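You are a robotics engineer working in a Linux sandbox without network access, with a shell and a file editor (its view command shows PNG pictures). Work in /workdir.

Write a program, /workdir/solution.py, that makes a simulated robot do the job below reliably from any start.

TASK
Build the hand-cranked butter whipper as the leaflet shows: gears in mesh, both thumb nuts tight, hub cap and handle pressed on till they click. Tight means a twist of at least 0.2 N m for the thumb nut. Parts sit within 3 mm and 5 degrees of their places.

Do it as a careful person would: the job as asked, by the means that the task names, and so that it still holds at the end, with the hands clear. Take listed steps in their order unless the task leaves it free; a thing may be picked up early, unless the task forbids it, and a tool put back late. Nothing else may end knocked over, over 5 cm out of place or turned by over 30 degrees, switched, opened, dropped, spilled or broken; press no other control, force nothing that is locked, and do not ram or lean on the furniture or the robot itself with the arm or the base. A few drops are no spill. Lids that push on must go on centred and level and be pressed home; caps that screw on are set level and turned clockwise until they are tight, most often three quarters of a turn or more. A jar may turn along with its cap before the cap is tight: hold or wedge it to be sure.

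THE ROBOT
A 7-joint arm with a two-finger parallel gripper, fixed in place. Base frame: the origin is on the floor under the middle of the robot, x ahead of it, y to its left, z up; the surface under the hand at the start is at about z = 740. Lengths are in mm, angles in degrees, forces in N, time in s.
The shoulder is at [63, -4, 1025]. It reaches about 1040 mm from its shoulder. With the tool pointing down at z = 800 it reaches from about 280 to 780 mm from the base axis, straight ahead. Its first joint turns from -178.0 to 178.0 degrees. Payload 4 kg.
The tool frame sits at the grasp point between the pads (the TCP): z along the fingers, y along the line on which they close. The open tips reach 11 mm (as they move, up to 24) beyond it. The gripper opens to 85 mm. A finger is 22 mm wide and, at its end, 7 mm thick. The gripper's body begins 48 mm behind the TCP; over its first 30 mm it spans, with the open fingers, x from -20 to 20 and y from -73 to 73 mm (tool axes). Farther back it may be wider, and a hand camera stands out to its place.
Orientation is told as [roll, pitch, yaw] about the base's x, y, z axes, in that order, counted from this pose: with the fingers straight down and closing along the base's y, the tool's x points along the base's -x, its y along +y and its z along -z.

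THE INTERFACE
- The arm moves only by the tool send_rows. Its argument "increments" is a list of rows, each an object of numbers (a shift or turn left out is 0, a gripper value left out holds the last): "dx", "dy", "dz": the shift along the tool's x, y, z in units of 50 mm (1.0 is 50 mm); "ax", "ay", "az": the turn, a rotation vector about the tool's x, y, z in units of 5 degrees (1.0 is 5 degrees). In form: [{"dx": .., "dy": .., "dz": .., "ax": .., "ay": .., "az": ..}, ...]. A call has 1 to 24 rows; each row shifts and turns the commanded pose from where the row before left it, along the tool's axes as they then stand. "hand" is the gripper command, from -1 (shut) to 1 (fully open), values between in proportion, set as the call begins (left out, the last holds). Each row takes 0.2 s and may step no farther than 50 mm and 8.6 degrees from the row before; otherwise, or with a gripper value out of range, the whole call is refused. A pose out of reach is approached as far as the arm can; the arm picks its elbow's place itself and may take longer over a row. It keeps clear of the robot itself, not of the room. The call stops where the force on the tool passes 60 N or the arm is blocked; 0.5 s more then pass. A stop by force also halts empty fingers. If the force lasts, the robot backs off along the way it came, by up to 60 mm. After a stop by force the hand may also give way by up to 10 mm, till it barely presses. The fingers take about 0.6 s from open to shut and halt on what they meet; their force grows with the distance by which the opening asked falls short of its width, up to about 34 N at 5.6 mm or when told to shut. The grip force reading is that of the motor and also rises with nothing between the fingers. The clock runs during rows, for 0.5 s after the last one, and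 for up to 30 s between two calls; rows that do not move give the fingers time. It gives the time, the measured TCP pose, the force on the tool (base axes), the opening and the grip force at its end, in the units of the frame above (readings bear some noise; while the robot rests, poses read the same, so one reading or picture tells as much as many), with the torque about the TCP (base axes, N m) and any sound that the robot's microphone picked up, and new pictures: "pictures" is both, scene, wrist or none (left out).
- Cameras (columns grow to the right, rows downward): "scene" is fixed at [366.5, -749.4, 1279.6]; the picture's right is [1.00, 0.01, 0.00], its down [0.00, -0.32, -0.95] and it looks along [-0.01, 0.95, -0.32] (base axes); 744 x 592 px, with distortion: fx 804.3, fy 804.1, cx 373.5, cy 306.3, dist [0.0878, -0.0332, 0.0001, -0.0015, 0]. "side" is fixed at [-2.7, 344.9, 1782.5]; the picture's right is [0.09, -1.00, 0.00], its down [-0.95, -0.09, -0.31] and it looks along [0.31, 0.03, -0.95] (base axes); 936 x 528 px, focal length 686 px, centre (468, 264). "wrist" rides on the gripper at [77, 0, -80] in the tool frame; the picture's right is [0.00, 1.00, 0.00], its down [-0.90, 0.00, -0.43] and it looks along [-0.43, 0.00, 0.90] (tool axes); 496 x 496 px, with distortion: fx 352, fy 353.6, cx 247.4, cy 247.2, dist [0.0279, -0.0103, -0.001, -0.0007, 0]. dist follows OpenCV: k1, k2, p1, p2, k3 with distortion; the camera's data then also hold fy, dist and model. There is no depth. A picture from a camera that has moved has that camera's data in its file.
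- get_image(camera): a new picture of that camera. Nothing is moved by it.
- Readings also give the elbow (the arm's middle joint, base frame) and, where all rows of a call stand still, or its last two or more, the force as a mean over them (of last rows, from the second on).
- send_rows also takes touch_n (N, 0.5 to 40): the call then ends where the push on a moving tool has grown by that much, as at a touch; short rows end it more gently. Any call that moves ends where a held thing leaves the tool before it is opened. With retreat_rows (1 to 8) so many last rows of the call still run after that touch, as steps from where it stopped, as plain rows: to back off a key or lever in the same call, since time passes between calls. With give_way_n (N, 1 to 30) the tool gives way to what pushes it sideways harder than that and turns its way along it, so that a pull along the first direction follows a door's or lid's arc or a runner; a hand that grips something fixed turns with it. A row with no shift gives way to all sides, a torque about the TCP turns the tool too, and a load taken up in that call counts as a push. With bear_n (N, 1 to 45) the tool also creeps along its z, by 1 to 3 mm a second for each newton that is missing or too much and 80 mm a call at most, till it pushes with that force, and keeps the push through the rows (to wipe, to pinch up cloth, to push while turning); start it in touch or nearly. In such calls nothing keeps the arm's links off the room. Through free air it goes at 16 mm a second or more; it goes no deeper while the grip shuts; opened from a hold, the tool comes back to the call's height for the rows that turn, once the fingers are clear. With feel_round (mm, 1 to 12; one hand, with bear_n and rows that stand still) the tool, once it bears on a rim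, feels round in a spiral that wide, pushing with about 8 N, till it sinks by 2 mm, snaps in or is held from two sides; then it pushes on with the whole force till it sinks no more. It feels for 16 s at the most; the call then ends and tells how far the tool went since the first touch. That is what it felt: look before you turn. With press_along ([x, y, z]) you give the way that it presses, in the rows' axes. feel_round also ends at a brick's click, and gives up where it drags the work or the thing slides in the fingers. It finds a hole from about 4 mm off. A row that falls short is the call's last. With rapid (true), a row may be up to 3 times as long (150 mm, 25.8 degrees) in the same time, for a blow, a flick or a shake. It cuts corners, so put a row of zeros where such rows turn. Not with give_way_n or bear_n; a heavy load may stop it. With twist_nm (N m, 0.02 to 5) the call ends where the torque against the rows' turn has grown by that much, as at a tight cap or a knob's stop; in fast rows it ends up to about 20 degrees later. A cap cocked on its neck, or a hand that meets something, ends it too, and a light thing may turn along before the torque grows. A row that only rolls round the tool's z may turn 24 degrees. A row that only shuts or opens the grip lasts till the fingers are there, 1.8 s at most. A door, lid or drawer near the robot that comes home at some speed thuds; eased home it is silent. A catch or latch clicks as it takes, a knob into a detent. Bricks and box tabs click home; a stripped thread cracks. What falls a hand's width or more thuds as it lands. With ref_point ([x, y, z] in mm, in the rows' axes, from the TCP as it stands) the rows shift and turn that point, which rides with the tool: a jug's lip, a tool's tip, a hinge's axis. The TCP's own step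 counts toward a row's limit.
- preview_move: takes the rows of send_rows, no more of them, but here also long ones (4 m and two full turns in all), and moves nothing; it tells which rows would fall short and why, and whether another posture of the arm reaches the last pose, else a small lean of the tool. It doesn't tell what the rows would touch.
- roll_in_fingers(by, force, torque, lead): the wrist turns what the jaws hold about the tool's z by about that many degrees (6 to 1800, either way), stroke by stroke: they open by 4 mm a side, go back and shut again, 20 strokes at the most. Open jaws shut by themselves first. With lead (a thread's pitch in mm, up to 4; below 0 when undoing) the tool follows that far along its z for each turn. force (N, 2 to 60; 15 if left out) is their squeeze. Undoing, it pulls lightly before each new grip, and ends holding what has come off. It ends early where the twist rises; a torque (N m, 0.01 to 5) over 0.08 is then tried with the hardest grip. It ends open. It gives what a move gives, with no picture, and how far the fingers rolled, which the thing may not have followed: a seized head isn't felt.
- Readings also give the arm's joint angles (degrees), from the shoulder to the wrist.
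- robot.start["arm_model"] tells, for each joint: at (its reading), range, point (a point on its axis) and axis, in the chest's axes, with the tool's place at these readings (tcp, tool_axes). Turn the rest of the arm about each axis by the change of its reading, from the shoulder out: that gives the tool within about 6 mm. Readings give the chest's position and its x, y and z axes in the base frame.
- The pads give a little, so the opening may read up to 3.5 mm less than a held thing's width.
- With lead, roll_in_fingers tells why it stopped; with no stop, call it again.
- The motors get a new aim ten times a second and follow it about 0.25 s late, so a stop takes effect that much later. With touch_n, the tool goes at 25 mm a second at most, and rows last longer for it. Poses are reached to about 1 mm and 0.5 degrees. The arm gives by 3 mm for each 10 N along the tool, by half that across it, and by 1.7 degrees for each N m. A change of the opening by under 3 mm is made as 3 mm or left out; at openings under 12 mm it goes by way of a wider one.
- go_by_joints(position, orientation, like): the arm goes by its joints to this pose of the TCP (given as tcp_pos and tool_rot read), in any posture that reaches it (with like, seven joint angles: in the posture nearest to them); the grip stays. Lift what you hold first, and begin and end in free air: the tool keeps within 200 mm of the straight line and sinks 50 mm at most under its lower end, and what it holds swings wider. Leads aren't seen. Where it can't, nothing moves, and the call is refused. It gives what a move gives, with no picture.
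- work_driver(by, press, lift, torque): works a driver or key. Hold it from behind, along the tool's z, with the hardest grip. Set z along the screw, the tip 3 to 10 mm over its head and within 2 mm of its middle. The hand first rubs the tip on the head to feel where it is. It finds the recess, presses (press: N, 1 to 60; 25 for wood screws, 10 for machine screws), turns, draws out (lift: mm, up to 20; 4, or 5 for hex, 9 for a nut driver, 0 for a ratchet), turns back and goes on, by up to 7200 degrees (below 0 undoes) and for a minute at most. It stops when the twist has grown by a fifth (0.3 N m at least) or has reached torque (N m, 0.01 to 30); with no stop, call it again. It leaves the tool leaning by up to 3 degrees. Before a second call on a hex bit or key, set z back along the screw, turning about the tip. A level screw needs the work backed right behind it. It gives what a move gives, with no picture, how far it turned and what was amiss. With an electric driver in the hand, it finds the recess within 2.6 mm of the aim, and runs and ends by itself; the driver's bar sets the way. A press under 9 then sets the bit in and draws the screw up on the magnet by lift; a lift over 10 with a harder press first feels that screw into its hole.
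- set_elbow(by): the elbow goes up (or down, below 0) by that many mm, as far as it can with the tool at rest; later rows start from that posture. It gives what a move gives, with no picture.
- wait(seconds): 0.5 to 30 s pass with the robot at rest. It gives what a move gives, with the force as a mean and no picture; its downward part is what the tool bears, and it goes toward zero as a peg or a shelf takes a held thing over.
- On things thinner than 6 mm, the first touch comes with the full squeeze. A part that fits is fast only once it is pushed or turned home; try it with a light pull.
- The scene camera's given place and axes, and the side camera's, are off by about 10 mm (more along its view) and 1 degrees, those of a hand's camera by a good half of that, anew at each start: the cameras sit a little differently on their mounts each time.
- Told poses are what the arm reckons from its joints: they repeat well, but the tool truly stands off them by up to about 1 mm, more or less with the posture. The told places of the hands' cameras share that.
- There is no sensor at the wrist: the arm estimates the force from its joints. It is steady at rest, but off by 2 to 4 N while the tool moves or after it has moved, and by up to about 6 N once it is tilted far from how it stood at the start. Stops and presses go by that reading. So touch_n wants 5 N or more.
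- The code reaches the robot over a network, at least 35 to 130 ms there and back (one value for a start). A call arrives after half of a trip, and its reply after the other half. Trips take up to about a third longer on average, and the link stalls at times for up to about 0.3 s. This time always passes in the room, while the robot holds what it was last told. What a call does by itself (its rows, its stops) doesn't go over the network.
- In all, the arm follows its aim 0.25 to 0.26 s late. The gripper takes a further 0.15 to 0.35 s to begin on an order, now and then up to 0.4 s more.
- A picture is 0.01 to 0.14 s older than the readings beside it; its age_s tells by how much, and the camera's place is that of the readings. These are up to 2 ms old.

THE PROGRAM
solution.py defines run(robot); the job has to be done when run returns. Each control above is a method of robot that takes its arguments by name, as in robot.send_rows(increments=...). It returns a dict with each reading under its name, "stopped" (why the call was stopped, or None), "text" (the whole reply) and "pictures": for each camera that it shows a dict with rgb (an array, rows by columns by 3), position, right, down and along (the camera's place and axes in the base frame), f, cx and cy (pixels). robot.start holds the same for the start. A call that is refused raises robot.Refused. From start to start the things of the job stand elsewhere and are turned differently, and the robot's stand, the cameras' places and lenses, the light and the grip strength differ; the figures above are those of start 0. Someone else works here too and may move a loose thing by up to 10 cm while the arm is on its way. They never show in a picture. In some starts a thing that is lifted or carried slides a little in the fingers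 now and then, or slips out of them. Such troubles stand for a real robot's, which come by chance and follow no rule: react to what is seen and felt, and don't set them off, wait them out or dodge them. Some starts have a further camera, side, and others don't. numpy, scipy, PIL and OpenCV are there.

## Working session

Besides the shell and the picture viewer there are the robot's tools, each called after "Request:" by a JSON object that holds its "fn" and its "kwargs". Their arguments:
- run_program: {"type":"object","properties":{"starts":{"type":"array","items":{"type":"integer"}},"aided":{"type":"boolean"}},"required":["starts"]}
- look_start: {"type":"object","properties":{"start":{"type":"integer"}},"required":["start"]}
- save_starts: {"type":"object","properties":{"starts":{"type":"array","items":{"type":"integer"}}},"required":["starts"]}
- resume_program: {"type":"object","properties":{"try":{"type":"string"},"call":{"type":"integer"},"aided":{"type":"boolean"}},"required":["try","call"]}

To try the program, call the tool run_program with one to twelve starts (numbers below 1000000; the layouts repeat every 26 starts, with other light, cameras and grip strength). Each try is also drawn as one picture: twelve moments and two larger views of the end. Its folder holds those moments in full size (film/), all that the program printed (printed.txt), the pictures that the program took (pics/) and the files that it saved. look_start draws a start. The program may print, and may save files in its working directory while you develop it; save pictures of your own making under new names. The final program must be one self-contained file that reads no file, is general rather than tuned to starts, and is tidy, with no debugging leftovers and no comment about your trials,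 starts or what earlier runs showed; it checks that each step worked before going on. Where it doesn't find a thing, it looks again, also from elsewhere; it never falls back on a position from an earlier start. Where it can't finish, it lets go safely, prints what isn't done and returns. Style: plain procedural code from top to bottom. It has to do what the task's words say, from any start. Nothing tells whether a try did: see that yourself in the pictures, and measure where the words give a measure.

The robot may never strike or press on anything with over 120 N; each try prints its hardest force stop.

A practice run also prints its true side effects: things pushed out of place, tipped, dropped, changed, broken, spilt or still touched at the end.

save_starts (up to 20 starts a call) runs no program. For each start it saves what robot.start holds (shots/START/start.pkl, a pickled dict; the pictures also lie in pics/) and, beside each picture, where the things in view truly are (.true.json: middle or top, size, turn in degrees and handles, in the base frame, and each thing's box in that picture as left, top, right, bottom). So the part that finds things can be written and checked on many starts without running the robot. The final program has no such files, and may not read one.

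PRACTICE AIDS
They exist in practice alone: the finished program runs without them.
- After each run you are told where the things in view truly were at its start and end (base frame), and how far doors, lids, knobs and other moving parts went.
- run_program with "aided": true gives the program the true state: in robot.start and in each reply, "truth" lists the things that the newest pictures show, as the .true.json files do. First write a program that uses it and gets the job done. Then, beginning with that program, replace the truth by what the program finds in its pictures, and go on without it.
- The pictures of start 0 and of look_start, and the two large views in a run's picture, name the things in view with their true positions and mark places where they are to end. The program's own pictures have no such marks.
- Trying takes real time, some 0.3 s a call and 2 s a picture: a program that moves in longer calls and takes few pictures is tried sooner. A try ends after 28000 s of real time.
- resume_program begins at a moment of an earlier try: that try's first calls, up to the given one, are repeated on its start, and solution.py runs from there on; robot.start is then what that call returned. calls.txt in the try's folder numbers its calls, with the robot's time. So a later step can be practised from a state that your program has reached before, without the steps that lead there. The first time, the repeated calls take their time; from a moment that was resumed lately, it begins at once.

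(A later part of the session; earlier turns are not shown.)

```bash
cd /workdir && cat src/50_motion.py src/60_planning.py src/70_survey.py
```

```text
# ---------------------------------------------------------------- moving the arm

LEAST_STRETCH, FULL_STRETCH = 275.0, 730.0  # from the shoulder to the wrist
TRAVEL_HEIGHT = TABLE + 200  # of the empty hand's lowest point
TRAVEL_RADIUS = 590.0


def arm_for(tool):
    """The arm's stretch, and the wrist's twist, bend and roll for a tool pose, with the elbow up."""
    wrist = tool[:3, 3] - HAND_LENGTH * tool[:3, 2] - SHOULDER
    stretch, out = norm(wrist), unit(wrist)
    cos = np.clip((FOREARM ** 2 + stretch ** 2 - UPPER_ARM ** 2) / (2 * FOREARM * stretch), -1, 1)
    forearm = cos * out - np.sqrt(1 - cos ** 2) * unit([0, 0, 1] - out[2] * out)
    side = unit(np.array([-out[1], out[0], 0]))
    x, y, z = forearm @ tool[:3, :3]
    twist = np.degrees(np.arctan2(side @ tool[:3, 2], np.cross(side, forearm) @ tool[:3, 2]))
    roll = np.degrees(np.arctan2(y, x))
    if abs(twist) > 60:  # the wrist bends sideways or backwards, and its first and last joints share the roll
        roll = wrap(roll - twist)
    return SimpleNamespace(stretch=stretch, twist=twist, bend=np.degrees(np.arccos(min(z, 1))), roll=roll)


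def within_reach(tool):
    """The pose, drawn in towards the robot or pushed out as far as the arm needs."""
    outwards = polar(azimuth(tool), 0, 0)[:3, 0]
    for _ in range(150):
        arm = arm_for(tool)
        if LEAST_STRETCH <= arm.stretch <= FULL_STRETCH and arm.bend < 113:
            break
        tool = at(*outwards * (2 if arm.stretch < LEAST_STRETCH else -2)) @ tool
    return tool


def lean_and_yaw(tool):
    """Splits the tool's orientation into a lean (rotation vector) and a yaw that follows the wrist's roll."""
    axis = np.cross([0, 0, -1], tool[:3, 2])
    lean = unit(axis) * np.degrees(np.arctan2(norm(axis), -tool[2, 2]))
    about = azimuth(tool) + arm_for(tool).roll - 180
    return np.r_[lean, about + wrap(yaw_of(turn(*-lean) @ tool @ DOWN) - about)]


def line(start, end, step=45.0, angle=7.5):
    """Tool poses from start to end, at most step mm and angle degrees apart."""
    first, last, shift = lean_and_yaw(start), lean_and_yaw(end), end[:3, 3] - start[:3, 3]
    turning = norm(last[:3] - first[:3]) + abs(last[3] - first[3])
    count = int(np.ceil(max(norm(shift) / step, turning / angle, 1)))
    poses = []
    for share in np.arange(1, count + 1) / count:
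        now = first + share * (last - first)
        poses.append(at(*start[:3, 3] + share * shift) @ turn(*now[:3]) @ turn(z=now[3]) @ DOWN)
    return poses


def rows_for(poses):
    rows = []
    for start, end in zip([S.aim] + poses, poses):
        change = inv(start) @ end
        rows.append(dict(zip(('dx', 'dy', 'dz', 'ax', 'ay', 'az'), np.r_[change[:3, 3] / 50, rotvec(change) / 5].tolist())))
    return rows


def note(reply):
    S.reply, S.tool = reply, tool_of(reply)
    S.heard += str(reply.get('heard', ''))


def send(poses, gap=None, pictures='none', **guards):
    """Moves through the poses. Returns False where one of the guards stopped the move."""
    if gap is not None:
        guards['hand'] = float(np.clip(gap / 42.5 - 1, -1, 1))
    for first in range(0, len(poses), 24):
        batch = poses[first:first + 24]
        wanted = pictures if first + 24 >= len(poses) else 'none'
        note(S.robot.send_rows(increments=rows_for(batch), pictures=wanted, **guards))
        S.aim, stopped = batch[-1], S.reply['stopped']
        missed = norm((S.aim - S.tool)[:3, 3])
        if stopped and "row's line" in stopped:
            S.aim = at_level(S.aim, S.tool)
        elif stopped or 'out of reach' in S.reply['text']:
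            S.aim = S.tool
        if S.held and abs(S.reply['finger_gap'] - S.held.gap) > 2.5 and gap is None:
            S.held.lost, S.held = True, None
            raise Trouble('it slipped out of the fingers')
        if stopped and ('touch_n' in guards or 'twist_nm' in guards):
            return False
        if stopped or 'out of reach' in S.reply['text'] and missed > 8:
            raise Trouble(stopped or 'a pose was out of reach')
    return True


def set_gap(gap):
    send([S.aim], gap)


def look(poses=(), gap=None):
    """Moves through the poses in free air and takes a picture."""
    poses = list(poses) or [S.aim]
    send(poses + poses[-1:], gap, 'wrist')
    view = view_of(S.reply)
    S.camera_places.append(inv(view.tool) @ view.told)
    place = np.mean(S.camera_places, axis=0)
    place[:3, :3] = Rotation.from_matrix(place[:3, :3]).as_matrix()
    S.tool = view.tool = view.told @ inv(place)  # the camera's pose is told more finely than the TCP's
    miss = inv(S.aim) @ S.tool
    S.aim = S.aim @ nudge(0.25 * np.r_[miss[:3, 3], rotvec(miss)])  # most of a miss is scatter, the rest is drift
    return view


def overhead(tool):
    """The pose above this one at which the hand clears all that stands on the table."""
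    return raised(tool, max(0.0, TRAVEL_HEIGHT - apply(tool, hand_points(40))[:, 2].min()))


def route(goal):
    """Poses that lead up, round the robot and down to the goal."""
    ends = [overhead(S.aim), overhead(goal)]
    if apart(*ends) > 150:
        ends[1:1] = [polar(azimuth(end), min(0, TRAVEL_RADIUS - radius(end)), 0) @ inv(polar(azimuth(end), 0, 0)) @ end
                     for end in ends]
    poses = [S.aim]
    for corner in ends + [goal]:
        if not np.allclose(corner, poses[-1], atol=1e-3):
            poses += line(poses[-1], corner)
    return [within_reach(pose) for pose in poses[1:]]


def cells_of(points):
    columns, rows = np.clip(np.int32((points[:, :2] - MAP_CORNER) / CELL + 0.5), 0, np.array(MAP_SIZE) - 1).T
    return rows, columns


def skyline():
    """A map of the heights at which the hand and its load pass safely over what stands on the table."""
    foreign = S.foreign.data + np.outer(S.foreign.data[:, 2] >= TABLE + LEVELS[-1], [0, 0, 75]) + [0, 0, 10]
    points = np.vstack([foreign] + [apply(t.pose, SHAPES[t.name].skin) for t in S.things if t is not S.held])
    tops = np.full(MAP_SIZE[::-1], TABLE + 15, np.float32)
    np.maximum.at(tops, cells_of(points), points[:, 2])
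    return cv2.dilate(tops, cv2.getStructuringElement(cv2.MORPH_ELLIPSE, (21, 21))) + 12


def cleared(tool, points, tops):
    """The pose, raised until the points that ride with the tool are above the skyline."""
    for _ in range(50):
        tool = within_reach(tool)
        placed = apply(tool, points)
        if (placed[:, 2] >= tops[cells_of(placed)]).all():
            break
        tool = raised(tool, 5)
    return tool


def carrying(goal):
    """Poses that carry the held part gently to the goal, no higher than the things on the way ask for."""
    points = np.vstack([hand_points(S.held.gap), apply(S.held.grip, SHAPES[S.held.name].skin[::20])])
    tops = skyline()
    poses = line(S.aim, cleared(S.aim, points, tops), 25)
    for pose in line(poses[-1], at_level(goal, poses[-1]), 25, 7):
        pose = cleared(at_level(pose, poses[-1]), points, tops)
        if pose[2, 3] > poses[-1][2, 3] + 6:
            poses += line(poses[-1], at_level(poses[-1], pose), 25)
        poses += line(poses[-1], pose, 30)
    return [within_reach(pose) for pose in poses + line(poses[-1], goal, 25)]


# ---------------------------------------------------------------- choosing a grasp

def box_points(low, high, spacing):
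    """Points on the faces of a box."""
    sides = [np.linspace(a, b, int((b - a) / spacing) + 2) for a, b in zip(low, high)]
    points = np.stack(np.meshgrid(*sides), -1).reshape(-1, 3)
    return points[((points == low) | (points == high)).any(1)]


def hand_points(gap):
    """Points on the hand's surface, in the tool's frame. The fingertips may come close to what lies below them."""
    boxes = finger_boxes(gap)[:4]
    boxes[0, 1] += 1, 0, -1.5
    finger = np.vstack([box_points(*box, spacing) for box, spacing in zip(boxes, (3, 4, 5, 7))])
    body = [box_points(*box, 8) for box in (([-30, -40, -95], [30, 40, -48]), ([38, -25, -128], [105, 25, -73]),
                                            ([-60, -25, -130], [-30, 25, -82]), ([35, -48, -168], [83, 48, -126]))]
    wrist = [np.column_stack([ring(42.0, np.arange(0, 360, 15)), np.full(24, z)]) for z in range(-300, -85, 12)]
    return np.vstack([finger, finger * [1, -1, 1]] + body + wrist)


ANY_YAW = np.arange(0, 360, 15)
ASTRIDE_A_GAP = np.arange(15, 360, 30)  # each pad meets two teeth of twelve
LEANS = (0, 8, -8, 16, -16, 24, -24, 32, 40)
ABOVE_PART = 45.0


def hold(width, spots, yaws=ANY_YAW, leans=LEANS):
    """How a part is held: its width there, and upright frames at the fingertips' depth, closing along their y."""
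    return SimpleNamespace(width=width, frames=[spot @ turn(z=yaw) for spot in spots for yaw in yaws], leans=leans)


def hold_lying(name, width, shift, rolls=(0,)):
    """How a round part is held that lies on its side, shift mm from its middle towards its top."""
    axis = inv(LYING[name]) @ at(shift, 0, width / 2)
    spots = [axis @ turn(x=roll) @ at(z=2 + abs(roll) / 2 - width / 2) for roll in rolls]
    return hold(width, spots, (0, 180), (-45, -30, -22, -15, 0, 15, 25, 35, 45, 55))


HOLDS = {
    'bowl': hold(3, [turn(z=yaw) @ at(0, 44.8, 48) for yaw in ANY_YAW], (0, 180)),
    'beater': hold(10.2, [at(z=52)]),
    'lid': hold(7.8, [at(RED_X, 0, 21)]),
    'pinion': hold(26.9, [at(z=2)], ASTRIDE_A_GAP),
    'blue gear': hold(26.9, [at(z=12.5)], ASTRIDE_A_GAP),
    'red gear': hold(18, [at(z=20)]),
    'sleeve': hold(17, [at(z=11)]),
    'bar': hold(28, [at(x, 0, z) for x in (0, -12) for z in (-1, 0.8)], (0, 180), LEANS[:7]),
    'nut': hold(27, [at(z=2.5)]),
    'crank': hold(28, [at(z=1.5)], (0, 180)),
    'cap': hold(20, [at(z=2)]),
    'handle': hold(26, [at(z=17)]),
    'lying handle': hold_lying('handle', 26, 5, (0, -14, 14)),
    'lying sleeve': hold_lying('sleeve', 17, 5),
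    'lying cap': hold_lying('cap', 20, 2),
    'lying nut': hold_lying('nut', 27, 2),
}


def tool_at(frame, lean):
    """The tool's pose with its fingertips at the frame, leaning about the line on which they close."""
    corner_drop = 7 * abs(np.sin(np.radians(lean)))
    return frame @ at(z=corner_drop) @ DOWN @ turn(y=lean) @ at(np.clip(lean / 2, -4, 4), 0, -24.2)


def strain(tool, rise):
    """The cost of a pose for the arm, which must also be able to rise from it."""
    arm, risen, lean = arm_for(tool), arm_for(raised(tool, rise)), 180 - tilt_of(tool)
    awkward = [lean / 12, arm.roll / 50, max(0, risen.stretch - 690, 330 - arm.stretch) / 12,
               max(0, risen.bend - 95, 20 - arm.bend) / 6]
    beyond = [risen.stretch - FULL_STRETCH, LEAST_STRETCH - arm.stretch, risen.bend - 112, lean - 80,
              abs(arm.roll) - (150 if abs(arm.twist) > 50 else 170)]
    return np.square(awkward).sum() + sum(300 + 20 * excess for excess in beyond if excess > 0)


def crowding(obstacles, tool, hand):
    """The cost of the hand's nearness to the table, to known things and to foreign ones."""
    points, cost = apply(tool, hand), 0.0
    for tree, limit in ((obstacles, np.inf), (S.foreign, 120)):
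        gaps = np.minimum(tree.query(points, distance_upper_bound=14)[0], points[:, 2] - TABLE)
        nearest = np.maximum(np.sort(gaps)[:8], 0)
        cost = max(cost, min(limit, 10 * np.exp(-nearest / 2).sum() + 200 * (nearest[0] < 1.3)))
    return cost


def obstacles_of(things):
    return cKDTree(np.vstack([apply(thing.pose, SHAPES[thing.name].skin) for thing in things]))


def open_gap(width):
    return max(width + 12, 22)


def loose_gap(width):
    return max(width + 6, 16)


def choose_grasp(thing, seats, rise, hovering=False):
    """The best way to take a thing and bring it to one of the seats, each given as (pose, cost)."""
    how = HOLDS['lying ' + thing.name if tilt_of(thing.pose) > 45 else thing.name]
    here, there = obstacles_of(S.things), obstacles_of([t for t in S.things if t is not thing])
    opened, loosened = hand_points(open_gap(how.width)), hand_points(loose_gap(how.width))
    options = []
    for frame in how.frames:
        for lean in how.leans:
            grasp = tool_at(frame, lean)
            tool = thing.pose @ grasp
            detour = hovering * min(12, (apart(tool, S.aim) + norm(rotvec(inv(S.aim) @ tool))) / 4)
            options.append((strain(tool, ABOVE_PART) + detour, frame, grasp))
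    best, known = SimpleNamespace(cost=np.inf), {}
    for cost, frame, grasp in sorted(options, key=lambda option: option[0]):
        if cost < best.cost:
            cost += crowding(here, thing.pose @ grasp, opened)
        ends = [(cost + extra + strain(seat @ grasp, rise), seat) for seat, extra in seats if cost < best.cost]
        for total, seat in sorted(ends, key=lambda end: end[0]):
            if total < best.cost:
                key = (np.round(seat @ grasp, 2) + 0.0).tobytes()
                if key not in known:
                    known[key] = crowding(there, seat @ grasp, loosened)
                if total + known[key] < best.cost:
                    best = SimpleNamespace(cost=total + known[key], thing=thing, frame=frame, grasp=grasp, seat=seat,
                                           width=how.width, seats=seats, rise=rise)
    return best


# ---------------------------------------------------------------- looking over the table

def vantage(angle, distance, z=1085.0, lean=25.0, yaw=180.0):
    """A tool pose for looking; at a lean of 25 degrees the camera looks straight down."""
    return polar(angle, distance, z) @ turn(z=yaw) @ DOWN @ turn(y=lean)


def look_from(vantages):
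    return [look(route(pose), 85) for pose in vantages]


def sweep(shift=0):
    """Pictures of the whole table within reach: an outer row and an inner one."""
    outer = [vantage(angle - shift, 585, 1085 + 4 * shift) for angle in np.linspace(-24, 81, 8)]
    inner = [vantage(angle - shift, 420, 1050 + 4 * shift) for angle in np.linspace(-15, 80, 6)]
    return look_from(inner[::-1] + outer)


def take_normal_posture():
    joints = S.reply['joint angles']
    if abs(joints[2]) > 35 or abs(joints[4]) > 60 or min(joints[3], joints[5]) < 0:
        angle = float(np.clip(azimuth(S.tool), 0, 70))
        goal = vantage(angle, 560, 1085)
        orientation = Rotation.from_matrix((goal @ DOWN)[:3, :3]).as_euler('xyz', degrees=True)
        note(S.robot.go_by_joints(position=goal[:3, 3].tolist(), orientation=orientation.tolist(),
                                  like=[angle, 20, 0, 70, 0, 65, 0]))
        S.aim = S.tool


def calibrate(base):
    """Looks at the base with the hand turned four ways, to learn how the camera sits on it. Returns the base's pose."""
    angle, distance = azimuth(base), min(radius(base), 640)
    poses = [vantage(angle, distance, TABLE + 225, 0, 180 + roll) for roll in (-115, -40, 40, 115)]
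    views = look_from(poses + [vantage(angle, distance - 30, TABLE + 230)])
    base = spot_base(views)
    if base is not None:
        base, share = fit_mount(views, base)
        dbg('calibration', share, S.mount[:3, 3], rotvec(S.mount))
        if share > 0.35:
            return base
    S.mount = np.eye(4)
    return None


def survey_table():
    """Calibrates the camera, and finds the parts and what stands near them."""
    missing = [step.name for step in STEPS] + ['leaflet']
    views = []
    for shift in (0, 7, -7):
        views = views[-14:] + sweep(shift)
        if not S.calibrated:
            rough = spot_base(views[-14:])
            pose = None if rough is None else calibrate(rough)
            if pose is None:
                views = []
                continue
            S.base, S.calibrated = SimpleNamespace(name='base', pose=pose, built=True, lost=False), True
            S.things, S.table_tone = [S.base], table_tone(views, pose)
        maps = level_maps(views)
        S.table = table_in(maps)
        missing = find_things(missing, views, maps, S.table)
        map_the_rest(maps)
        dbg('survey, missing', missing)
        if set(missing) <= {'leaflet'}:
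            return
    if not S.calibrated:
        raise Missing('the base is nowhere to be seen')


def search(name, stray=None):
    """Looks for a part: about the place of the stray one, then all over the table. Lists what it finds."""
    known, S.things = S.things, [thing for thing in S.things if thing is not stray]
    near = stray.pose if stray else S.base.pose
    angle, distance = np.clip(azimuth(near), -20, 72), np.clip(radius(near) - 40, 400, 585)
    close = [vantage(angle + side, distance - 50 * (side == 0), 1050) for side in (-11, 0, 11)]
    views = []
    for shift in (None, 0, 7):
        views += look_from(close) if shift is None else sweep(shift)
        if not find_things([name], views, level_maps(views), S.open_table if stray else S.table):
            dbg('found again', name, S.things[-1].pose[:3, 3], 'from', near[:3, 3])
            return S.things[-1:]
    S.things = known
    return []
```

```bash
cd /workdir && cat src/80_taking.py src/85_setting.py; cat dev/wrap.py dev/build.sh dev/end.py dev/tt.py
```

```text
# ---------------------------------------------------------------- taking a part

def screens(thing):
    """The shapes and poses of the other things that may hide part of this one."""
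    return [(SHAPES[other.name], other.pose) for other in S.things if other is not thing and other.name != 'leaflet'
            and (other is S.held or apart(other.pose, thing.pose) < 130)]


def lower(goal, force=6.0, beyond=3.0):
    """Goes straight down to the goal and a little beyond, up to a touch. Returns how far above the goal it ends."""
    above = at_level(goal, S.aim)
    send(line(S.aim, above) + line(above, raised(goal, -beyond), 4), touch_n=force)
    return S.tool[2, 3] - goal[2, 3]


def upwards(height):
    return [within_reach(pose) for pose in line(S.aim, raised(S.aim, height), 15)]


def go_up():
    height = overhead(S.aim)[2, 3] - S.aim[2, 3]
    if height > 1:
        send(upwards(height))


def loose_parts(name):
    """The parts of that name that still lie on the table, after a search for those whose place is unknown."""
    for thing in [thing for thing in S.things if thing.lost]:
        S.tried_in_vain.append(thing.pose)
        if not search(thing.name, thing):
            raise Missing(f'the {thing.name} is nowhere to be seen')
    found = [thing for thing in S.things if thing.name == name and not thing.built] or search(name)
    if not found:
        raise Missing(f'the {name} is nowhere to be seen')
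    return found


def confirm(thing, view):
    """Corrects a loose part's pose from a close view, or finds that it is gone."""
    pose, share = settle(thing.name, thing.pose, [view], 4, screens(thing))
    dbg('  confirm', thing.name, view.index, share, (pose - thing.pose)[:3, 3], wrap(yaw_of(pose) - yaw_of(thing.pose)))
    if share < 0.36 or share < 0.5 and not coloured_like(thing.name, pose, [view]):
        raise Trouble('it is no longer where it was')
    thing.pose, thing.lost = pose, False


def approach(plan):
    """Brings the open fingers over a loose part and looks at it. Returns the plan, made anew for what it shows."""
    for _ in range(3):
        above = raised(plan.thing.pose @ plan.grasp, ABOVE_PART)
        dbg(plan.thing.name, 'plan', plan.cost, above[:3, 3], 'lean', 180 - tilt_of(above), 'rolls', arm_for(above).roll, arm_for(plan.seat @ plan.grasp).roll)
        plan.thing.lost = True  # until the picture shows it
        confirm(plan.thing, look(route(above), open_gap(plan.width)))
        plan = choose_grasp(plan.thing, plan.seats, plan.rise, hovering=True)
        change = inv(above) @ raised(plan.thing.pose @ plan.grasp, ABOVE_PART)
        if norm(change[:3, 3]) < 16 and norm(rotvec(change)) < 20:
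            break
    return plan


def pick_up(plan):
    """Takes and lifts a part. Returns the seat that suits the grasp."""
    plan = approach(plan)
    thing, expected = plan.thing, plan.thing.pose
    goal = expected @ plan.grasp
    send([within_reach(pose) for pose in line(S.aim, raised(goal, ABOVE_PART - 5))])
    left = lower(goal, 7, 0)
    view = look()
    pose, share = fit(thing.name, expected, [view], [1.5, 1.5, 0.3, 0, 0, 2], screens(thing), COARSE)
    dbg('  around', view.index, 'left', left, share, (pose - expected)[:3, 3], (view.tool - goal)[:3, 3])
    if left > 2.5 or apart(pose, expected) > 2.5 or share < 0.3:
        raise Trouble('the fingers did not get round it')
    set_gap(0)
    if abs(S.reply['finger_gap'] - plan.width) > 2.5:
        raise Trouble('the fingers did not close on it')
    off_centre = (inv(view.tool) @ pose @ plan.frame)[1, 3]
    thing.grip, thing.frame = at(y=-off_centre) @ inv(view.tool) @ pose, plan.frame
    thing.gap, thing.home, thing.share, S.held = S.reply['finger_gap'], pose, share, thing
    check_grip(look(upwards(35)), [1, 0.7, 0.3, 0.7, 1.5, 2])
    return plan.seat


SLIDES = [at(), at(z=-3), at(z=-7), at(4), at(-4), turn(y=7), turn(y=-7)]


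def check_grip(view, spreads=(0.5, 0.3, 0.3, 0.4, 0.7, 1)):
    """Measures how the held part sits in the fingers; it may have slid."""
    thing = S.held
    expected = view.tool @ thing.grip
    pivot = expected @ thing.frame @ at(z=6)
    pose, share = fit(thing.name, expected, [view], spreads, pivot=pivot)
    if share < 0.88 * thing.share:
        guesses = [pivot @ slide @ inv(pivot) @ expected for slide in SLIDES]
        slid, better = best_of(fit(thing.name, guess, [view], [3, 0.5, 3, 1, 5, 4], (), COARSE, pivot)
                               for guess in guesses)
        dbg('  slid?', share, better, (inv(pivot) @ slid @ inv(expected) @ pivot)[:3, 3], rotvec(inv(pivot) @ slid @ inv(expected) @ pivot))
        if better > share + 0.08:
            pose, share = slid, better
    dbg('  grip', view.index, share, (inv(pivot) @ pose @ inv(expected) @ pivot)[:3, 3], rotvec(inv(pivot) @ pose @ inv(expected) @ pivot), 'gap', view.gap)
    thing.pose, thing.grip, thing.share = pose, inv(view.tool) @ pose, share


def let_go():
    """Stops pressing, opens the fingers a little and takes the hand up."""
    gap, S.held = loose_gap(S.reply['finger_gap']), None
    send([at_level(S.aim, S.tool)], gap)
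    go_up()


def put_down(pose):
    """Sets the held part down on the table."""
    thing = S.held
    check_grip(look(carrying(raised(pose @ inv(thing.grip), 25))))
    lower(pose @ inv(thing.grip), beyond=5)
    thing.pose = pose
    let_go()


def stopovers(plan):
    """Poses on a free stretch of the table, each with the cost of taking the part from there to its seat."""
    thing, free = plan.thing, S.free_table.copy()
    for other in S.things:
        free &= ~footprint(other.name, other.pose, 40 if other is S.base else 0)
    room = np.minimum(cv2.distanceTransform(np.uint8(free), cv2.DIST_L2, 5) * CELL, 100)
    out = (map_cells() - SHOULDER[:2]) @ [1, 1j]
    merit = room - np.abs(np.abs(out) - 560) / 6 - np.abs(np.angle(out, deg=True) - 30) / 4
    spot = map_cells().reshape(-1, 2)[merit.argmax()]
    twins = [SimpleNamespace(name=thing.name, pose=at(*spot, TABLE, yaw) @ stance)
             for stance in KINDS[thing.name].stances if stance is not ON_REST for yaw in range(0, 360, 30)]
    dbg('  stopover', spot, room.ravel()[merit.argmax()])
    return [(twin.pose, choose_grasp(twin, plan.seats, plan.rise).cost) for twin in twins]


def fetch(name, seats, rise):
    """Takes a part so that it can go to one of the seats, setting it down on the way if no single grasp will do."""
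    plan = min([choose_grasp(thing, seats, rise) for thing in loose_parts(name)], key=lambda plan: plan.cost)
    if plan.cost > 150:
        detour = choose_grasp(plan.thing, stopovers(plan), 25)
        dbg('  detour', plan.cost, detour.cost)
        if detour.cost < plan.cost - 30:
            put_down(pick_up(detour))
            plan = choose_grasp(plan.thing, seats, rise)
    return pick_up(plan)


# ---------------------------------------------------------------- setting a part on

def step_of(name, host, spot, z, entry, period=0, mate=None, twist=0, rise=0):
    """A part goes to a spot of its host, z over the table and entry mm below where it first meets what takes it.

    It fits at every period degrees (0: at any turn) from the turn of its mate, or else of its host; where it
    sticks, it is tried twist degrees further. It is lined up rise mm over its seat.
    """
    return SimpleNamespace(name=name, host=host, spot=spot, z=z, entry=entry, period=period, mate=mate, twist=twist,
                           rise=rise or entry + 14)


STEPS = [
    step_of('bowl', 'base', (0, 0), 14, 5, rise=30),
    step_of('beater', 'bowl', (0, 0), 20, 17, rise=72),
    step_of('lid', 'base', (0, 0), 84, 50, 180),
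    step_of('pinion', 'lid', (0, 0), 90, 10, 60, 'beater', 10, rise=38),
    step_of('blue gear', 'lid', BLUE_XY, 90.3, 25, 360 / 24, 'pinion', 2.5),
    step_of('red gear', 'lid', (RED_X, 0), 103, 21, 360 / 28, 'blue gear', 2.2),
    step_of('sleeve', 'base', (-POST_X, 0), 90, 44),
    step_of('sleeve', 'base', (POST_X, 0), 90, 44),
    step_of('bar', 'base', (0, 0), 116, 41, 360),
    step_of('nut', 'base', (-POST_X, 0), 129.3, 4.7),
    step_of('nut', 'base', (POST_X, 0), 129.3, 4.7, rise=30),
    step_of('crank', 'red gear', (0, 0), 138.5, 19, 60, twist=3),
    step_of('cap', 'red gear', (0, 0), 150.5, 6.5),
    step_of('handle', 'crank', (CRANK_LENGTH, 0, 24), 147.5, 14),
]
PRESSED = ('cap', 'handle')
DROOP = at(9) @ turn(y=3.6) @ at(-9)  # the crank tips over the edge of the hub until it rests on the nut


def built(name):
    return next(thing for thing in S.things if thing.name == name and thing.built)


def seats(step):
    """The poses in which the step's part fits, each with a cost."""
    x, y = (built(step.host).pose @ at(*step.spot))[:2, 3]
    mate = built(step.mate or step.host).pose
    yaw = yaw_of(mate) if step.period else 0
    if step.name in ('blue gear', 'red gear'):  # a gap faces a tooth of the mate's twelve
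        towards = np.degrees(np.arctan2(y - mate[1, 3], x - mate[0, 3]))
        yaw = towards + 180 + (0.5 - (yaw - towards) / 30) * step.period
    poses = [at(x, y, TABLE + step.z, yaw + angle) for angle in np.arange(0, 359, step.period or 15)]
    off_line = [wrap(yaw_of(pose) - yaw_of(S.base.pose)) for pose in poses]
    if step.name == 'lid':  # the crank's side should be within easy reach
        return [(pose, (max(0, radius(pose @ at(POST_X)) - 640) / 6) ** 2) for pose in poses]
    if step.name == 'red gear':  # its hexagon should let the crank lie along the bar
        return [(pose, abs(wrap(off, 60)) / 3) for pose, off in zip(poses, off_line)]
    return [(pose, 0) for pose, off in zip(poses, off_line) if step.name != 'crank' or abs(off) <= 30]


def shift_whipper(change):
    for thing in S.things:
        if thing.built:
            thing.pose = change @ thing.pose


def fit_whipper(view, spread, spans):
    """How far all that is built has moved as one, and the share of its edges that the view bears out."""
    parts = [thing for thing in S.things if thing.built]
    edges = [(view, visible_edges(view, SHAPES[part.name], part.pose, screens(part))) for part in parts]
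    eye, rests = inv(camera_of(view)) @ S.base.pose, [inv(S.base.pose) @ part.pose for part in parts]
    values, share = adjust(lambda v: edges, lambda v: [eye @ at(*v) @ rest for rest in rests],
                           [spread, spread, 0, 0.7 * spread], spans)
    return S.base.pose @ at(*values) @ inv(S.base.pose), share


def inspect_whipper():
    """Looks straight down on the whipper with the empty hand and measures where it stands. Returns the view."""
    for attempt in range(3):
        view, = look_from([vantage(azimuth(S.base.pose), radius(S.base.pose) - 30, TABLE + 225)])
        change, share = fit_whipper(view, 3, COARSE)
        if share < 0.45:
            change, share = best_of([(change, share), fit_whipper(view, 10, (20, 16, 12, 10) + COARSE)])
        dbg('  whipper', view.index, share, (change @ S.base.pose - S.base.pose)[:3, 3], yaw_of(change))
        if share > 0.33:
            shift_whipper(change)
            return view
        rough = spot_base(sweep(7 * attempt))
        if rough is not None:
            rough = rough @ turn(z=180 * (abs(wrap(yaw_of(rough) - yaw_of(S.base.pose))) > 90))
            shift_whipper(rough @ inv(S.base.pose))
    raise Missing('the whipper is nowhere to be seen')


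def line_up(step, seat, height):
    """Holds the part over its seat and looks at both. Returns the seat as the picture shows it."""
    above = raised(seat @ inv(S.held.grip), height)
    view = look(carrying(above) if apart(above, S.aim) > 10 else [within_reach(pose) for pose in line(S.aim, above, 15)])
    check_grip(view)
    change, share = fit_whipper(view, 0.05, FINE)
    moved, better = fit_whipper(view, 3, COARSE)
    dbg('  whipper', share, (change @ seat - seat)[:2, 3], yaw_of(change), 'free', better, (moved @ seat - seat)[:2, 3], yaw_of(moved))
    if max(share, better) < 0.15:
        raise Trouble('the whipper is no longer where it was')
    shift_whipper(moved if better > max(share + 0.15, 0.45) else change)
    seat = min([pose for pose, _ in seats(step)], key=lambda pose: abs(wrap(yaw_of(pose) - yaw_of(seat))))
    dbg('  off', (S.held.pose - seat)[:3, 3], rotvec(S.held.pose @ inv(seat)))
    return seat


def set_on(step, seat):
    """Lowers the held part on to its seat, feeling round for the way in where it stops short."""
    seat = line_up(step, seat, step.rise)
    left = step.entry
    for attempt in range(13):
        outside = left > step.entry - 4
        if attempt % 4 == 1 and outside:
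            seat = line_up(step, seat, step.entry + 5)
        elif attempt:
            send(upwards(4))
        stray = ring(max(0, attempt - 1) ** 0.5 * (0.8 if outside else 0.3), 137.5 * attempt)[0]
        tried = at(*stray) @ seat @ turn(z=step.twist * (0, 1, -1, 2, -2, 3)[attempt % 6])
        left = lower(tried @ inv(S.held.grip), 6 + attempt // 3)
        dbg('  lowered', attempt, 'left', left, (S.tool @ S.held.grip - tried)[:2, 3], S.reply['contact_force'])
        if left < 2 or step.name in PRESSED and left < step.entry - 5:
            return tried
    raise Trouble('it does not go on')


def check_seated(thing):
    """Makes sure that the part sits where it was let go, and measures how it and the gears have settled."""
    view, seat = inspect_whipper(), thing.pose
    pose, share = fit(thing.name, seat, [view], [1, 1, 2, 0, 0, 3], screens(thing), COARSE)
    dbg('  seated', share, (pose - seat)[:3, 3], wrap(yaw_of(pose) - yaw_of(seat)))
    if (share < 0.3 or apart(pose, seat) > 4) and search(thing.name, thing):
        raise Trouble('it has fallen off')
    thing.built = True
    for part in S.things:
        if part is thing or part.built and part.name in ('lid', 'pinion', 'blue gear', 'red gear', 'crank'):
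            spread = 0.7 if part is thing else 0.1
            pose, share = fit(part.name, part.pose, [view], [spread, spread, 0, 0, 0, 3], screens(part))
            if share > 0.3:
                part.pose = pose


def fit_part(step):
    """Brings the step's part from the table to its seat. Returns the part."""
    seat = fetch(step.name, seats(step), step.rise)
    thing, S.heard = S.held, ''
    thing.pose = set_on(step, seat)
    if step.name == 'crank':
        angle = wrap(yaw_of(S.base.pose) - yaw_of(thing.pose))
        send(circling(at_level(S.aim, S.tool), angle, thing.pose, 0))
        thing.pose = spun(thing.pose, angle, thing.pose) @ DROOP
    let_go()
    check_seated(thing)
    if step.name == 'lid' and abs(wrap(yaw_of(thing.pose) - yaw_of(S.base.pose))) > 90:
        S.base.pose = S.base.pose @ turn(z=180)
    return thing


# ---------------------------------------------------------------- screwing and pressing

PITCH = 1.25
NUT_SEAT = TABLE + 122
NUT_GAP = 36


def circling(tool, angle, pivot, climb):
    """Poses that carry the tool round the pivot's vertical."""
    count = int(np.ceil(max(abs(angle), 1) / (15 if tilt_of(tool) > 179.5 else 8)))
    return [raised(spun(tool, angle * k / count, pivot), climb * k / count) for k in range(1, count + 1)]


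def choose_stroke(nut):
    """The tool's pose at the start of a stroke on the seated nut, and how far it can turn from there."""
    obstacles, hand = obstacles_of([thing for thing in S.things if thing is not nut]), hand_points(NUT_GAP)
    frame, options = at(*nut.pose[:2, 3], NUT_SEAT + 3, azimuth(nut.pose) + 180), []
    for lean in (0, 8, 16, 24):
        tools = [tool_at(frame @ turn(z=angle), lean) for angle in range(120, -121, -15)]
        costs = [lean / 2 + strain(tool, 12) + crowding(obstacles, tool, hand) for tool in tools]
        for first in range(len(tools)):
            for count in range(3, min(13, len(tools) - first)):
                options.append((200 / count + max(costs[first:first + count + 1]), tools[first], 15 * count))
    dbg('  stroke plan', [(c, 180 - tilt_of(t), arm_for(t).roll, s) for c, t, s in [min(options, key=lambda option: option[0])]][0])
    return min(options, key=lambda option: option[0])[1:]


def tighten(nut):
    """Turns a nut down its thread, stroke by stroke, until it resists twice, and then as hard as the pads hold."""
    start, span = choose_stroke(nut)
    height, total, stops = nut.pose[2, 3] - NUT_SEAT, 0, 0
    send(route(raised(start, height + 12)), NUT_GAP)
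    if lower(raised(start, height), 7, 0) > 2.5:
        raise Trouble('the fingers did not get round the nut')
    while True:
        set_gap(0)
        if abs(S.reply['finger_gap'] - HOLDS['nut'].width) > 2.5:
            raise Trouble('the fingers did not close on the nut')
        if stops == 2 or total > 2900:
            break
        send(circling(S.aim, -span, nut.pose, -PITCH * span / 360 - 0.3), twist_nm=0.25)
        turned = wrap(yaw_of(start) - yaw_of(S.tool) - 90) + 90
        dbg('  stroke', bool(S.reply['stopped']), turned, total + turned, 'z', (S.tool - raised(start, height))[:3, 3], S.reply['contact_force'], S.reply['ft_torque'][2], S.reply['finger_gap'], S.reply['clock'])
        total, height = total + turned, max(0, height - PITCH * turned / 360)
        stops = stops + 1 if S.reply['stopped'] and turned < 40 and height < 1.5 else 0
        total += 20 * bool(S.reply['stopped'])
        set_gap(NUT_GAP)
        S.aim = at_level(S.aim, S.tool)
        back = wrap(yaw_of(start) - yaw_of(S.aim) - 90) + 90
        send(circling(S.aim, back, nut.pose, start[2, 3] + height - S.aim[2, 3]) + [raised(start, height)])
    send(circling(S.aim, -40, nut.pose, 0))
    let_go()
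    view, seat = inspect_whipper(), at(*nut.pose[:2, 3], NUT_SEAT)
    pose = best_of(fit('nut', raised(seat, z), [view], [0.2, 0.2, 2, 0, 0, 0], screens(nut)) for z in (0, 3, 7))[0]
    dbg('  nut down', stops, total, (pose - seat)[:3, 3])
    nut.pose = seat
    if pose[2, 3] > NUT_SEAT + 3:
        nut.pose = pose
        raise Trouble('the nut has not gone down')


def clicked():
    return max(S.heard.rfind('snap'), S.heard.rfind('click')) > S.heard.rfind('pop')


def press_home(thing):
    """Presses on a part's top with the shut fingers until it clicks."""
    top = raised(thing.pose, height_of(thing.name))
    frame = at(*top[:3, 3], azimuth(top) + 180)
    obstacles, hand = obstacles_of([other for other in S.things if other is not thing]), hand_points(0)
    goal = min([frame @ turn(z=yaw) @ DOWN @ turn(y=lean) @ at(z=-fingertip(0))
                for lean in (0, 4, 8, 12, 16) for yaw in range(-90, 91, 30)],
               key=lambda tool: strain(tool, 12) + crowding(obstacles, tool, hand))
    send(route(raised(goal, 12)), 0)
    lower(goal, beyond=5)
    touching = S.aim
    for _ in range(8):
        if clicked() or abs(S.reply['contact_force'][2]) > 40:
            break
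        send(line(S.aim, raised(S.aim, -4), 1.5))
        dbg('  press', (S.tool - goal)[:3, 3], S.reply['contact_force'])
    send(line(S.aim, raised(touching, 10), 8))
    go_up()
    check_seated(thing)
    if not clicked():
        raise Trouble('it did not click')


# ---------------------------------------------------------------- the job

def back_off():
    """Leaves the hand empty and clear of everything."""
    if S.held:
        put_down(S.held.home)
    elif overhead(S.aim)[2, 3] > S.aim[2, 3] + 1:
        let_go()


def persist(name, action, subject):
    """Does an action, and after trouble backs off, looks at the whipper and tries again."""
    for attempt in range(6):
        try:
            if attempt:
                back_off()
                inspect_whipper()
            return action(subject)
        except Missing:
            raise
        except Trouble as trouble:
            print(f'{name}: {trouble}')
            dbg('TROUBLE', name, trouble)
    raise Trouble(f'no way with the {name}')


def build(step):
    thing = persist(step.name, fit_part, step)
    if step.name == 'nut':
        persist(step.name, tighten, thing)
    if step.name in PRESSED:
        persist(step.name, press_home, thing)


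def run(robot):
    S.robot, S.held, S.heard, S.things, S.camera_places = robot, None, '', [], []
    S.mount, S.calibrated, S.tried_in_vain = np.eye(4), False, []
    note(robot.start)
    S.aim = S.tool
    todo = list(STEPS)
    try:
        take_normal_posture()
        survey_table()
        while todo:
            build(todo[0])
            todo.pop(0)
    except (Trouble, robot.Refused) as trouble:
        print(f'Stopped ({trouble}). Not done:', ', '.join(step.name for step in todo))
        with suppress(Trouble, robot.Refused):
            back_off()


# ================================================================ DEV ONLY
import pickle, time, traceback
np.set_printoptions(precision=1, suppress=True, linewidth=170)
DEV = SimpleNamespace(shots=[], n=0, truth=[], log=open('log.txt', 'w'), t0=time.time())
NAMES={'whipper base':'base','whipper bowl':'bowl','geared lid':'lid','bridge bar':'bar','wire beater':'beater','brass pinion':'pinion','blue double gear':'blue gear','red crank gear':'red gear','crank arm':'crank','black spacer sleeve':'sleeve','thumb nut':'nut','black hub cap':'cap','wooden crank handle':'handle','whipper leaflet':'leaflet'}
def dbg(*a):
    print(DEV.n, *[round(float(x), 2) if isinstance(x, (float, np.floating)) else x for x in a], file=DEV.log, flush=True)
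_note, _look, _run = note, look, run
def note(reply):
    DEV.n += 1
    if reply.get('truth'): DEV.truth = reply['truth']
    if reply.get('stopped') and "row's line" not in reply['stopped'] and 'torque grew' not in reply['stopped']: dbg('   STOPPED', reply['stopped'][:110])
    if 'out of reach' in reply['text']: dbg('   REACH', [l for l in reply['text'].split('\n') if 'reach' in l][0][:150], reply['tcp_pos'], reply['joint angles'])
    if reply.get('heard'): dbg('   heard', reply['heard'])
    _note(reply)
def look(poses=(), gap=None):
    v = _look(poses, gap); r = S.reply
    d = {k: r[k] for k in ('tcp_pos', 'tool_rot', 'finger_gap', 'joint angles')}; d.update(r['pictures']['wrist'])
    d.update(tag=f'c{DEV.n}', truth=r.get('truth'), tool=v.tool, mount=S.mount, held=(S.held.name, S.held.grip) if S.held else None,
             things=[(t.name, t.pose, t.built) for t in S.things])
    d['rgb'] = cv2.imencode('.png', d['rgb'])[1]; DEV.shots.append(d); v.index = len(DEV.shots) - 1
    return v
def run(robot):
    DEV.n = -1
    try: _run(robot)
    except Exception: print(traceback.format_exc()[-1500:])
    finally:
        pickle.dump(DEV.shots, open('shots.pkl', 'wb')); print('calls', DEV.n, 'pics', len(DEV.shots), 'real', round(time.time() - DEV.t0), 'clock', S.reply['clock'])
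_build = build
def build(step):
    k = [i for i, s in enumerate(ALL_STEPS) if s is step][0]
    state = {a: b for a, b in vars(S).items() if a not in ('robot', 'reply')}
    pickle.dump((k, state), open(f'state_{DEV.n}.pkl', 'wb')); dbg('==== STEP', k, step.name, 'clock', S.reply['clock'])
    _build(step)
ALL_STEPS = list(STEPS)
#!/bin/bash
# dev/build.sh [final | extra dev files...]
cd /workdir
if [ "$1" = final ]; then cat src/*.py | grep -v '^ *dbg(' > solution.py; else cat src/*.py "$@" dev/wrap.py > solution.py; fi
python -m py_compile solution.py && wc -l solution.py
import sys,pickle,glob,re
for r in sys.argv[1:]:
    L=pickle.load(open(r+'/shots.pkl','rb')); T=L[-1]['truth'] or []
    log=open(r+'/log.txt').read()
    print(r[5:], {t['name'].split()[-1]+t['name'][0]:t['tilt'] for t in T if t.get('tilt') and 'leaflet' not in t['name']}, 'snaps',log.count('heard snap'),'pops',log.count('pop'), 'thud',log.count('thud'), re.findall(r'nut down (\d) ([\d]+)\S* \[.*?(\S+)\s*\]',log), 'lowered>0',len(re.findall(r'lowered [1-9]',log)))
import sys,pickle
L=pickle.load(open('/workdir/runs/'+sys.argv[1]+'/shots.pkl','rb')); names=sys.argv[2].split(',')
for i in sys.argv[3:]:
    for t in L[int(i)]['truth'] or []:
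        if any(n in t['name'] for n in names): print(i,{k:t[k] for k in t if k in('name','centre','size','yaw','tilt')})
```

```bash
cd /workdir && ls runs | tail -30; head -40 runs/031_start90/log.txt; grep -n "STEP\|TROUBLE\|STOPPED\|REACH\|found again\|detour\|stopover" runs/031_start90/log.txt | cut -c1-260; cat tmp/s6.py
```

```text
017_start0
018_start0
019_start0
020_start0
021_start0
022_start0
023_start42
023_start43
023_start44
023_start45
024_start0
025_start0
026_start0
027_start0
028_start0
029_start0
030_start63
030_start64
030_start73
030_start74
030_start76
030_start77
031_start100
031_start102
031_start103
031_start79
031_start83
031_start87
031_start89
031_start90
21 calibration 0.45 [-0.2  2.6 -3.8] [ 0.3  0.3 -0.4]
21 survey, missing ['bowl', 'sleeve', 'sleeve', 'nut', 'nut']
35 survey, missing ['sleeve', 'sleeve', 'nut']
49 survey, missing ['sleeve', 'sleeve', 'nut']
49 ==== STEP 0 bowl clock 146.1
49 bowl plan 1.25 [390.1 577.5 856.9] lean 0.0 rolls -15.25 8.95
50   confirm bowl 47 0.6 [-0.3 -1.3  0.1] 0.0
53   around 48 left -0.27 0.45 [-0.4 -0.   0. ] [-0.3  0.2  0.4]
55   grip 49 0.48 [ 0.   0.5 -0.1] [ 0.2 -0.3 -0. ] gap 2.0
56   grip 50 0.54 [-0. -0. -0.] [-0.   0.1  0. ] gap 2.0
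56   whipper 0.32 [-0. -0.] 0.0 free 0.39 [ 0.2 -0.4] -0.74
56   off [-1.6 -0.2 29.1] [0.1 0.2 0.1]
57   lowered 0 left -0.2 [-0.9  0.3] [0.0, 0.7, 1.2]
60   whipper 51 0.4 [-0.1 -0.1  0. ] -0.12
60   seated 0.76 [0.1 0.7 0.3] 0.0
60 ==== STEP 1 beater clock 186.6
60 beater plan 4.83 [539.7 540.1 862.3] lean 8.0 rolls 12.46 5.5
61   confirm beater 52 0.61 [ 0.3 -1.5 -0.3] 0.25
64   around 53 left -0.49 0.59 [-0.1  0.1  0.2] [0.3 0.  0.4]
66   grip 54 0.54 [-0.1  0.  -0.1] [-0.2  0.   0.1] gap 9.9
67   grip 55 0.64 [0.3 0.1 0. ] [-0.1 -0.1  0. ] gap 9.9
67   whipper 0.63 [-0. -0.] -0.0 free 0.64 [-0.1 -0.2] -0.08
67   off [-0.6 -1.  71.6] [-0.1  0.2  0.3]
68   lowered 0 left -0.66 [-0.7 -0.6] [-1.6, -1.4, 4.4]
71   whipper 56 0.63 [-0.  -0.2  0. ] 0.03
71   seated 0.72 [-0.1 -0.6  0.2] 0.3
71 ==== STEP 2 lid clock 211.9
71 lid plan 15.88 [518.8 710.7 843.4] lean 27.42 rolls 3.96 -55.09
72   confirm lid 57 0.85 [ 1.  -0.4  1.4] 0.17
75   around 58 left -0.41 0.82 [-0.4 -0.3 -0.6] [ 0.2 -0.4  0.4]
77   grip 59 0.8 [-0.1 -0.  -0. ] [-0.3 -0.2 -0.1] gap 7.6
78   grip 60 0.79 [-0.1  0.  -0. ] [ 0.1 -0.1 -0. ] gap 7.6
78   whipper 0.35 [ 0. -0.] -0.0 free 0.41 [0.5 0.1] 0.09
78   off [-0.1  0.5 64.1] [-0.1  0.   0. ]
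79   lowered 0 left 0.39 [-0.  -0.3] [-1.9, -0.1, 1.7]
82   whipper 61 0.38 [-0.1  0.3  0. ] -0.07
82   seated 0.83 [ 0.2 -0.1  1. ] -0.02
82 ==== STEP 3 pinion clock 238.2
82 pinion plan 17.07 [582.6  42.6 812.5] lean 8.0 rolls -11.54 58.01
83   confirm pinion 62 0.83 [-1.1  0.5 -0. ] 0.68
5:49 ==== STEP 0 bowl clock 146.1
16:60 ==== STEP 1 beater clock 186.6
27:71 ==== STEP 2 lid clock 211.9
38:82 ==== STEP 3 pinion clock 238.2
49:94 ==== STEP 4 blue gear clock 268.8
60:105 ==== STEP 5 red gear clock 291.6
71:116 ==== STEP 6 sleeve clock 315.1
72:119 found again sleeve [371.1 386.  739.9] from [499.8 375.  740. ]
83:130 ==== STEP 7 sleeve clock 347.0
84:133 found again sleeve [884.6 245.8 748.5] from [500.  375.2 740. ]
85:133   stopover [672.  12.] 98.69
86:133   detour 1812.0 1803.99
88:134    STOPPED stopped in row 20: the force on the tool passed its limit at 78 N (the readings are from after the stop); the 
89:134 TROUBLE sleeve stopped in row 20: the force on the tool passed its limit at 78 N (the readings are from after the stop); the commanded pose is now the measured one
91:140 found again sleeve [621.1 307.  739.9] from [884.6 245.8 748.5]
103:151 ==== STEP 8 bar clock 417.1
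115:163 ==== STEP 9 nut clock 445.6
143:237 ==== STEP 10 nut clock 607.8
144:240 found again nut [734.3 112.8 740. ] from [500.6 374.7 740. ]
173:319 ==== STEP 11 crank clock 783.1
184:332 ==== STEP 12 cap clock 814.6
200:351 ==== STEP 13 handle clock 851.8
201:351   stopover [672.  12.] 98.69
202:351   detour 569.69 48.51
212:370    REACH out of reach, approached as far as the arm can: row 2 (row 2: joint 7 at its end (1 is at the shoulder); short by 6.0 mm and 2.0 degrees) [529.8, 338.3, 918.3] [24.3, 57.5, -63.3, 86.8, -93.0, -94.5, 175.5]
213:370 TROUBLE handle a pose was out of reach
220:384    REACH out of reach, approached as far as the arm can: row 2 (row 2: joint 7 at its end (1 is at the shoulder); short by 14.0 mm and 5.0 degrees) [531.8, 331.7, 918.4] [22.2, 59.5, -67.5, 86.8, -91.1, -97.4, 175.0]
221:384 TROUBLE handle a pose was out of reach
228:398    REACH out of reach, approached as far as the arm can: row 2 (row 2: joint 7 at its end (1 is at the shoulder); short by 10.0 mm and 3.0 degrees) [531.2, 334.9, 917.7] [22.1, 61.5, -70.1, 86.7, -88.6, -100.0, 175.3]
229:398 TROUBLE handle a pose was out of reach
236:412    REACH out of reach, approached as far as the arm can: row 2 (row 2: joint 7 at its end (1 is at the shoulder); short by 8.0 mm and 3.0 degrees) [530.3, 336.2, 917.8] [22.5, 61.1, -69.4, 87.0, -88.8, -99.6, 175.4]
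237:412 TROUBLE handle a pose was out of reach
244:426    REACH out of reach, approached as far as the arm can: row 2 (row 2: joint 7 at its end (1 is at the shoulder); short by 9.0 mm and 3.0 degrees) [531.2, 336.3, 917.9] [22.4, 60.8, -69.1, 86.8, -89.2, -99.0, 175.0]
245:426 TROUBLE handle a pose was out of reach
252:440    REACH out of reach, approached as far as the arm can: row 1 (row 1: joint 7 at its end (1 is at the shoulder); short by 11.0 mm and 4.0 degrees) [531.6, 333.3, 917.5] [21.8, 61.0, -69.7, 87.0, -89.2, -99.2, 175.4]
253:440 TROUBLE handle a pose was out of reach
exec(open('/workdir/dev/lab.py').read())
ims=[]
for f in sys.argv[1:]:
    A=load_run(f)[:19]; V=A[:14]; t0=time.time(); T=truths(A[:19])
    S.mount=np.eye(4); S.calibrated=False; S.things=[]
    base,sh=fit_mount(A[14:19],spot_base(A[14:19])); S.calibrated=True
    S.base=SimpleNamespace(name='base',pose=base,built=True,lost=False); S.things=[S.base]
    S.table_tone=table_tone(V,base)
    maps=level_maps(V); S.table=table_in(maps)
    left=find_things([s.name for s in STEPS]+['leaflet'],V,maps,S.table); txt=''
    for t in S.things:
        c=[p for n,p in T if n==t.name]
        if not c: txt+=f' [{t.name}?]'; continue
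        p=min(c,key=lambda p:apart(p,t.pose)); d=apart(p,t.pose); per=180 if t.name=='base' else KINDS[t.name].period if t.name!='red gear' else 12.857
        dy=wrap(yaw_of(p)-yaw_of(t.pose),per) if per else np.degrees(np.arccos(min(1,p[:3,2]@t.pose[:3,2])))
        if d>(12 if t.name=='leaflet' else 2.5) or abs(dy)>4 or abs(p[2,3]-t.pose[2,3])>3: txt+=f' [{t.name} d{d:.0f} dz{t.pose[2,3]-p[2,3]:.0f} yaw{dy:.0f}]'
    map_the_rest(maps); F=S.foreign.data
    print(f,round(sh,2),'left',left,txt,f'{time.time()-t0:.0f}s',flush=True)
    pickle.dump({k:v for k,v in vars(S).items()},open(f'tmp/S{f.split("start")[1]}.pkl','wb'))
    im=sum(from_above(v,v.rgb*v.clear[...,None],TABLE) for v in V)/np.maximum(maps.seen[0],.01)[...,None]; im=np.ascontiguousarray(im.clip(0,255).astype(np.uint8))
    for p in F: cv2.circle(im,tuple(np.int32((p[:2]-MAP_CORNER)/2).tolist()),1,(int((p[2]-740)*2.3),0,255-int((p[2]-740)*2.3)),-1)
    for t in S.things: cv2.drawContours(im,cv2.findContours(np.uint8(footprint(t.name,t.pose)),0,1)[0],-1,(255,255,0),1)
    cv2.drawContours(im,cv2.findContours(np.uint8(S.table),0,1)[0],-1,(0,255,0),1)
    s=f.split('start')[1]; cv2.imwrite(f'tmp/map{s}.png',label(im[::-1].copy(),s)[:,:,::-1])
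import resource; print('maxrss MB',resource.getrusage(resource.RUSAGE_SELF).ru_maxrss//1024)
```

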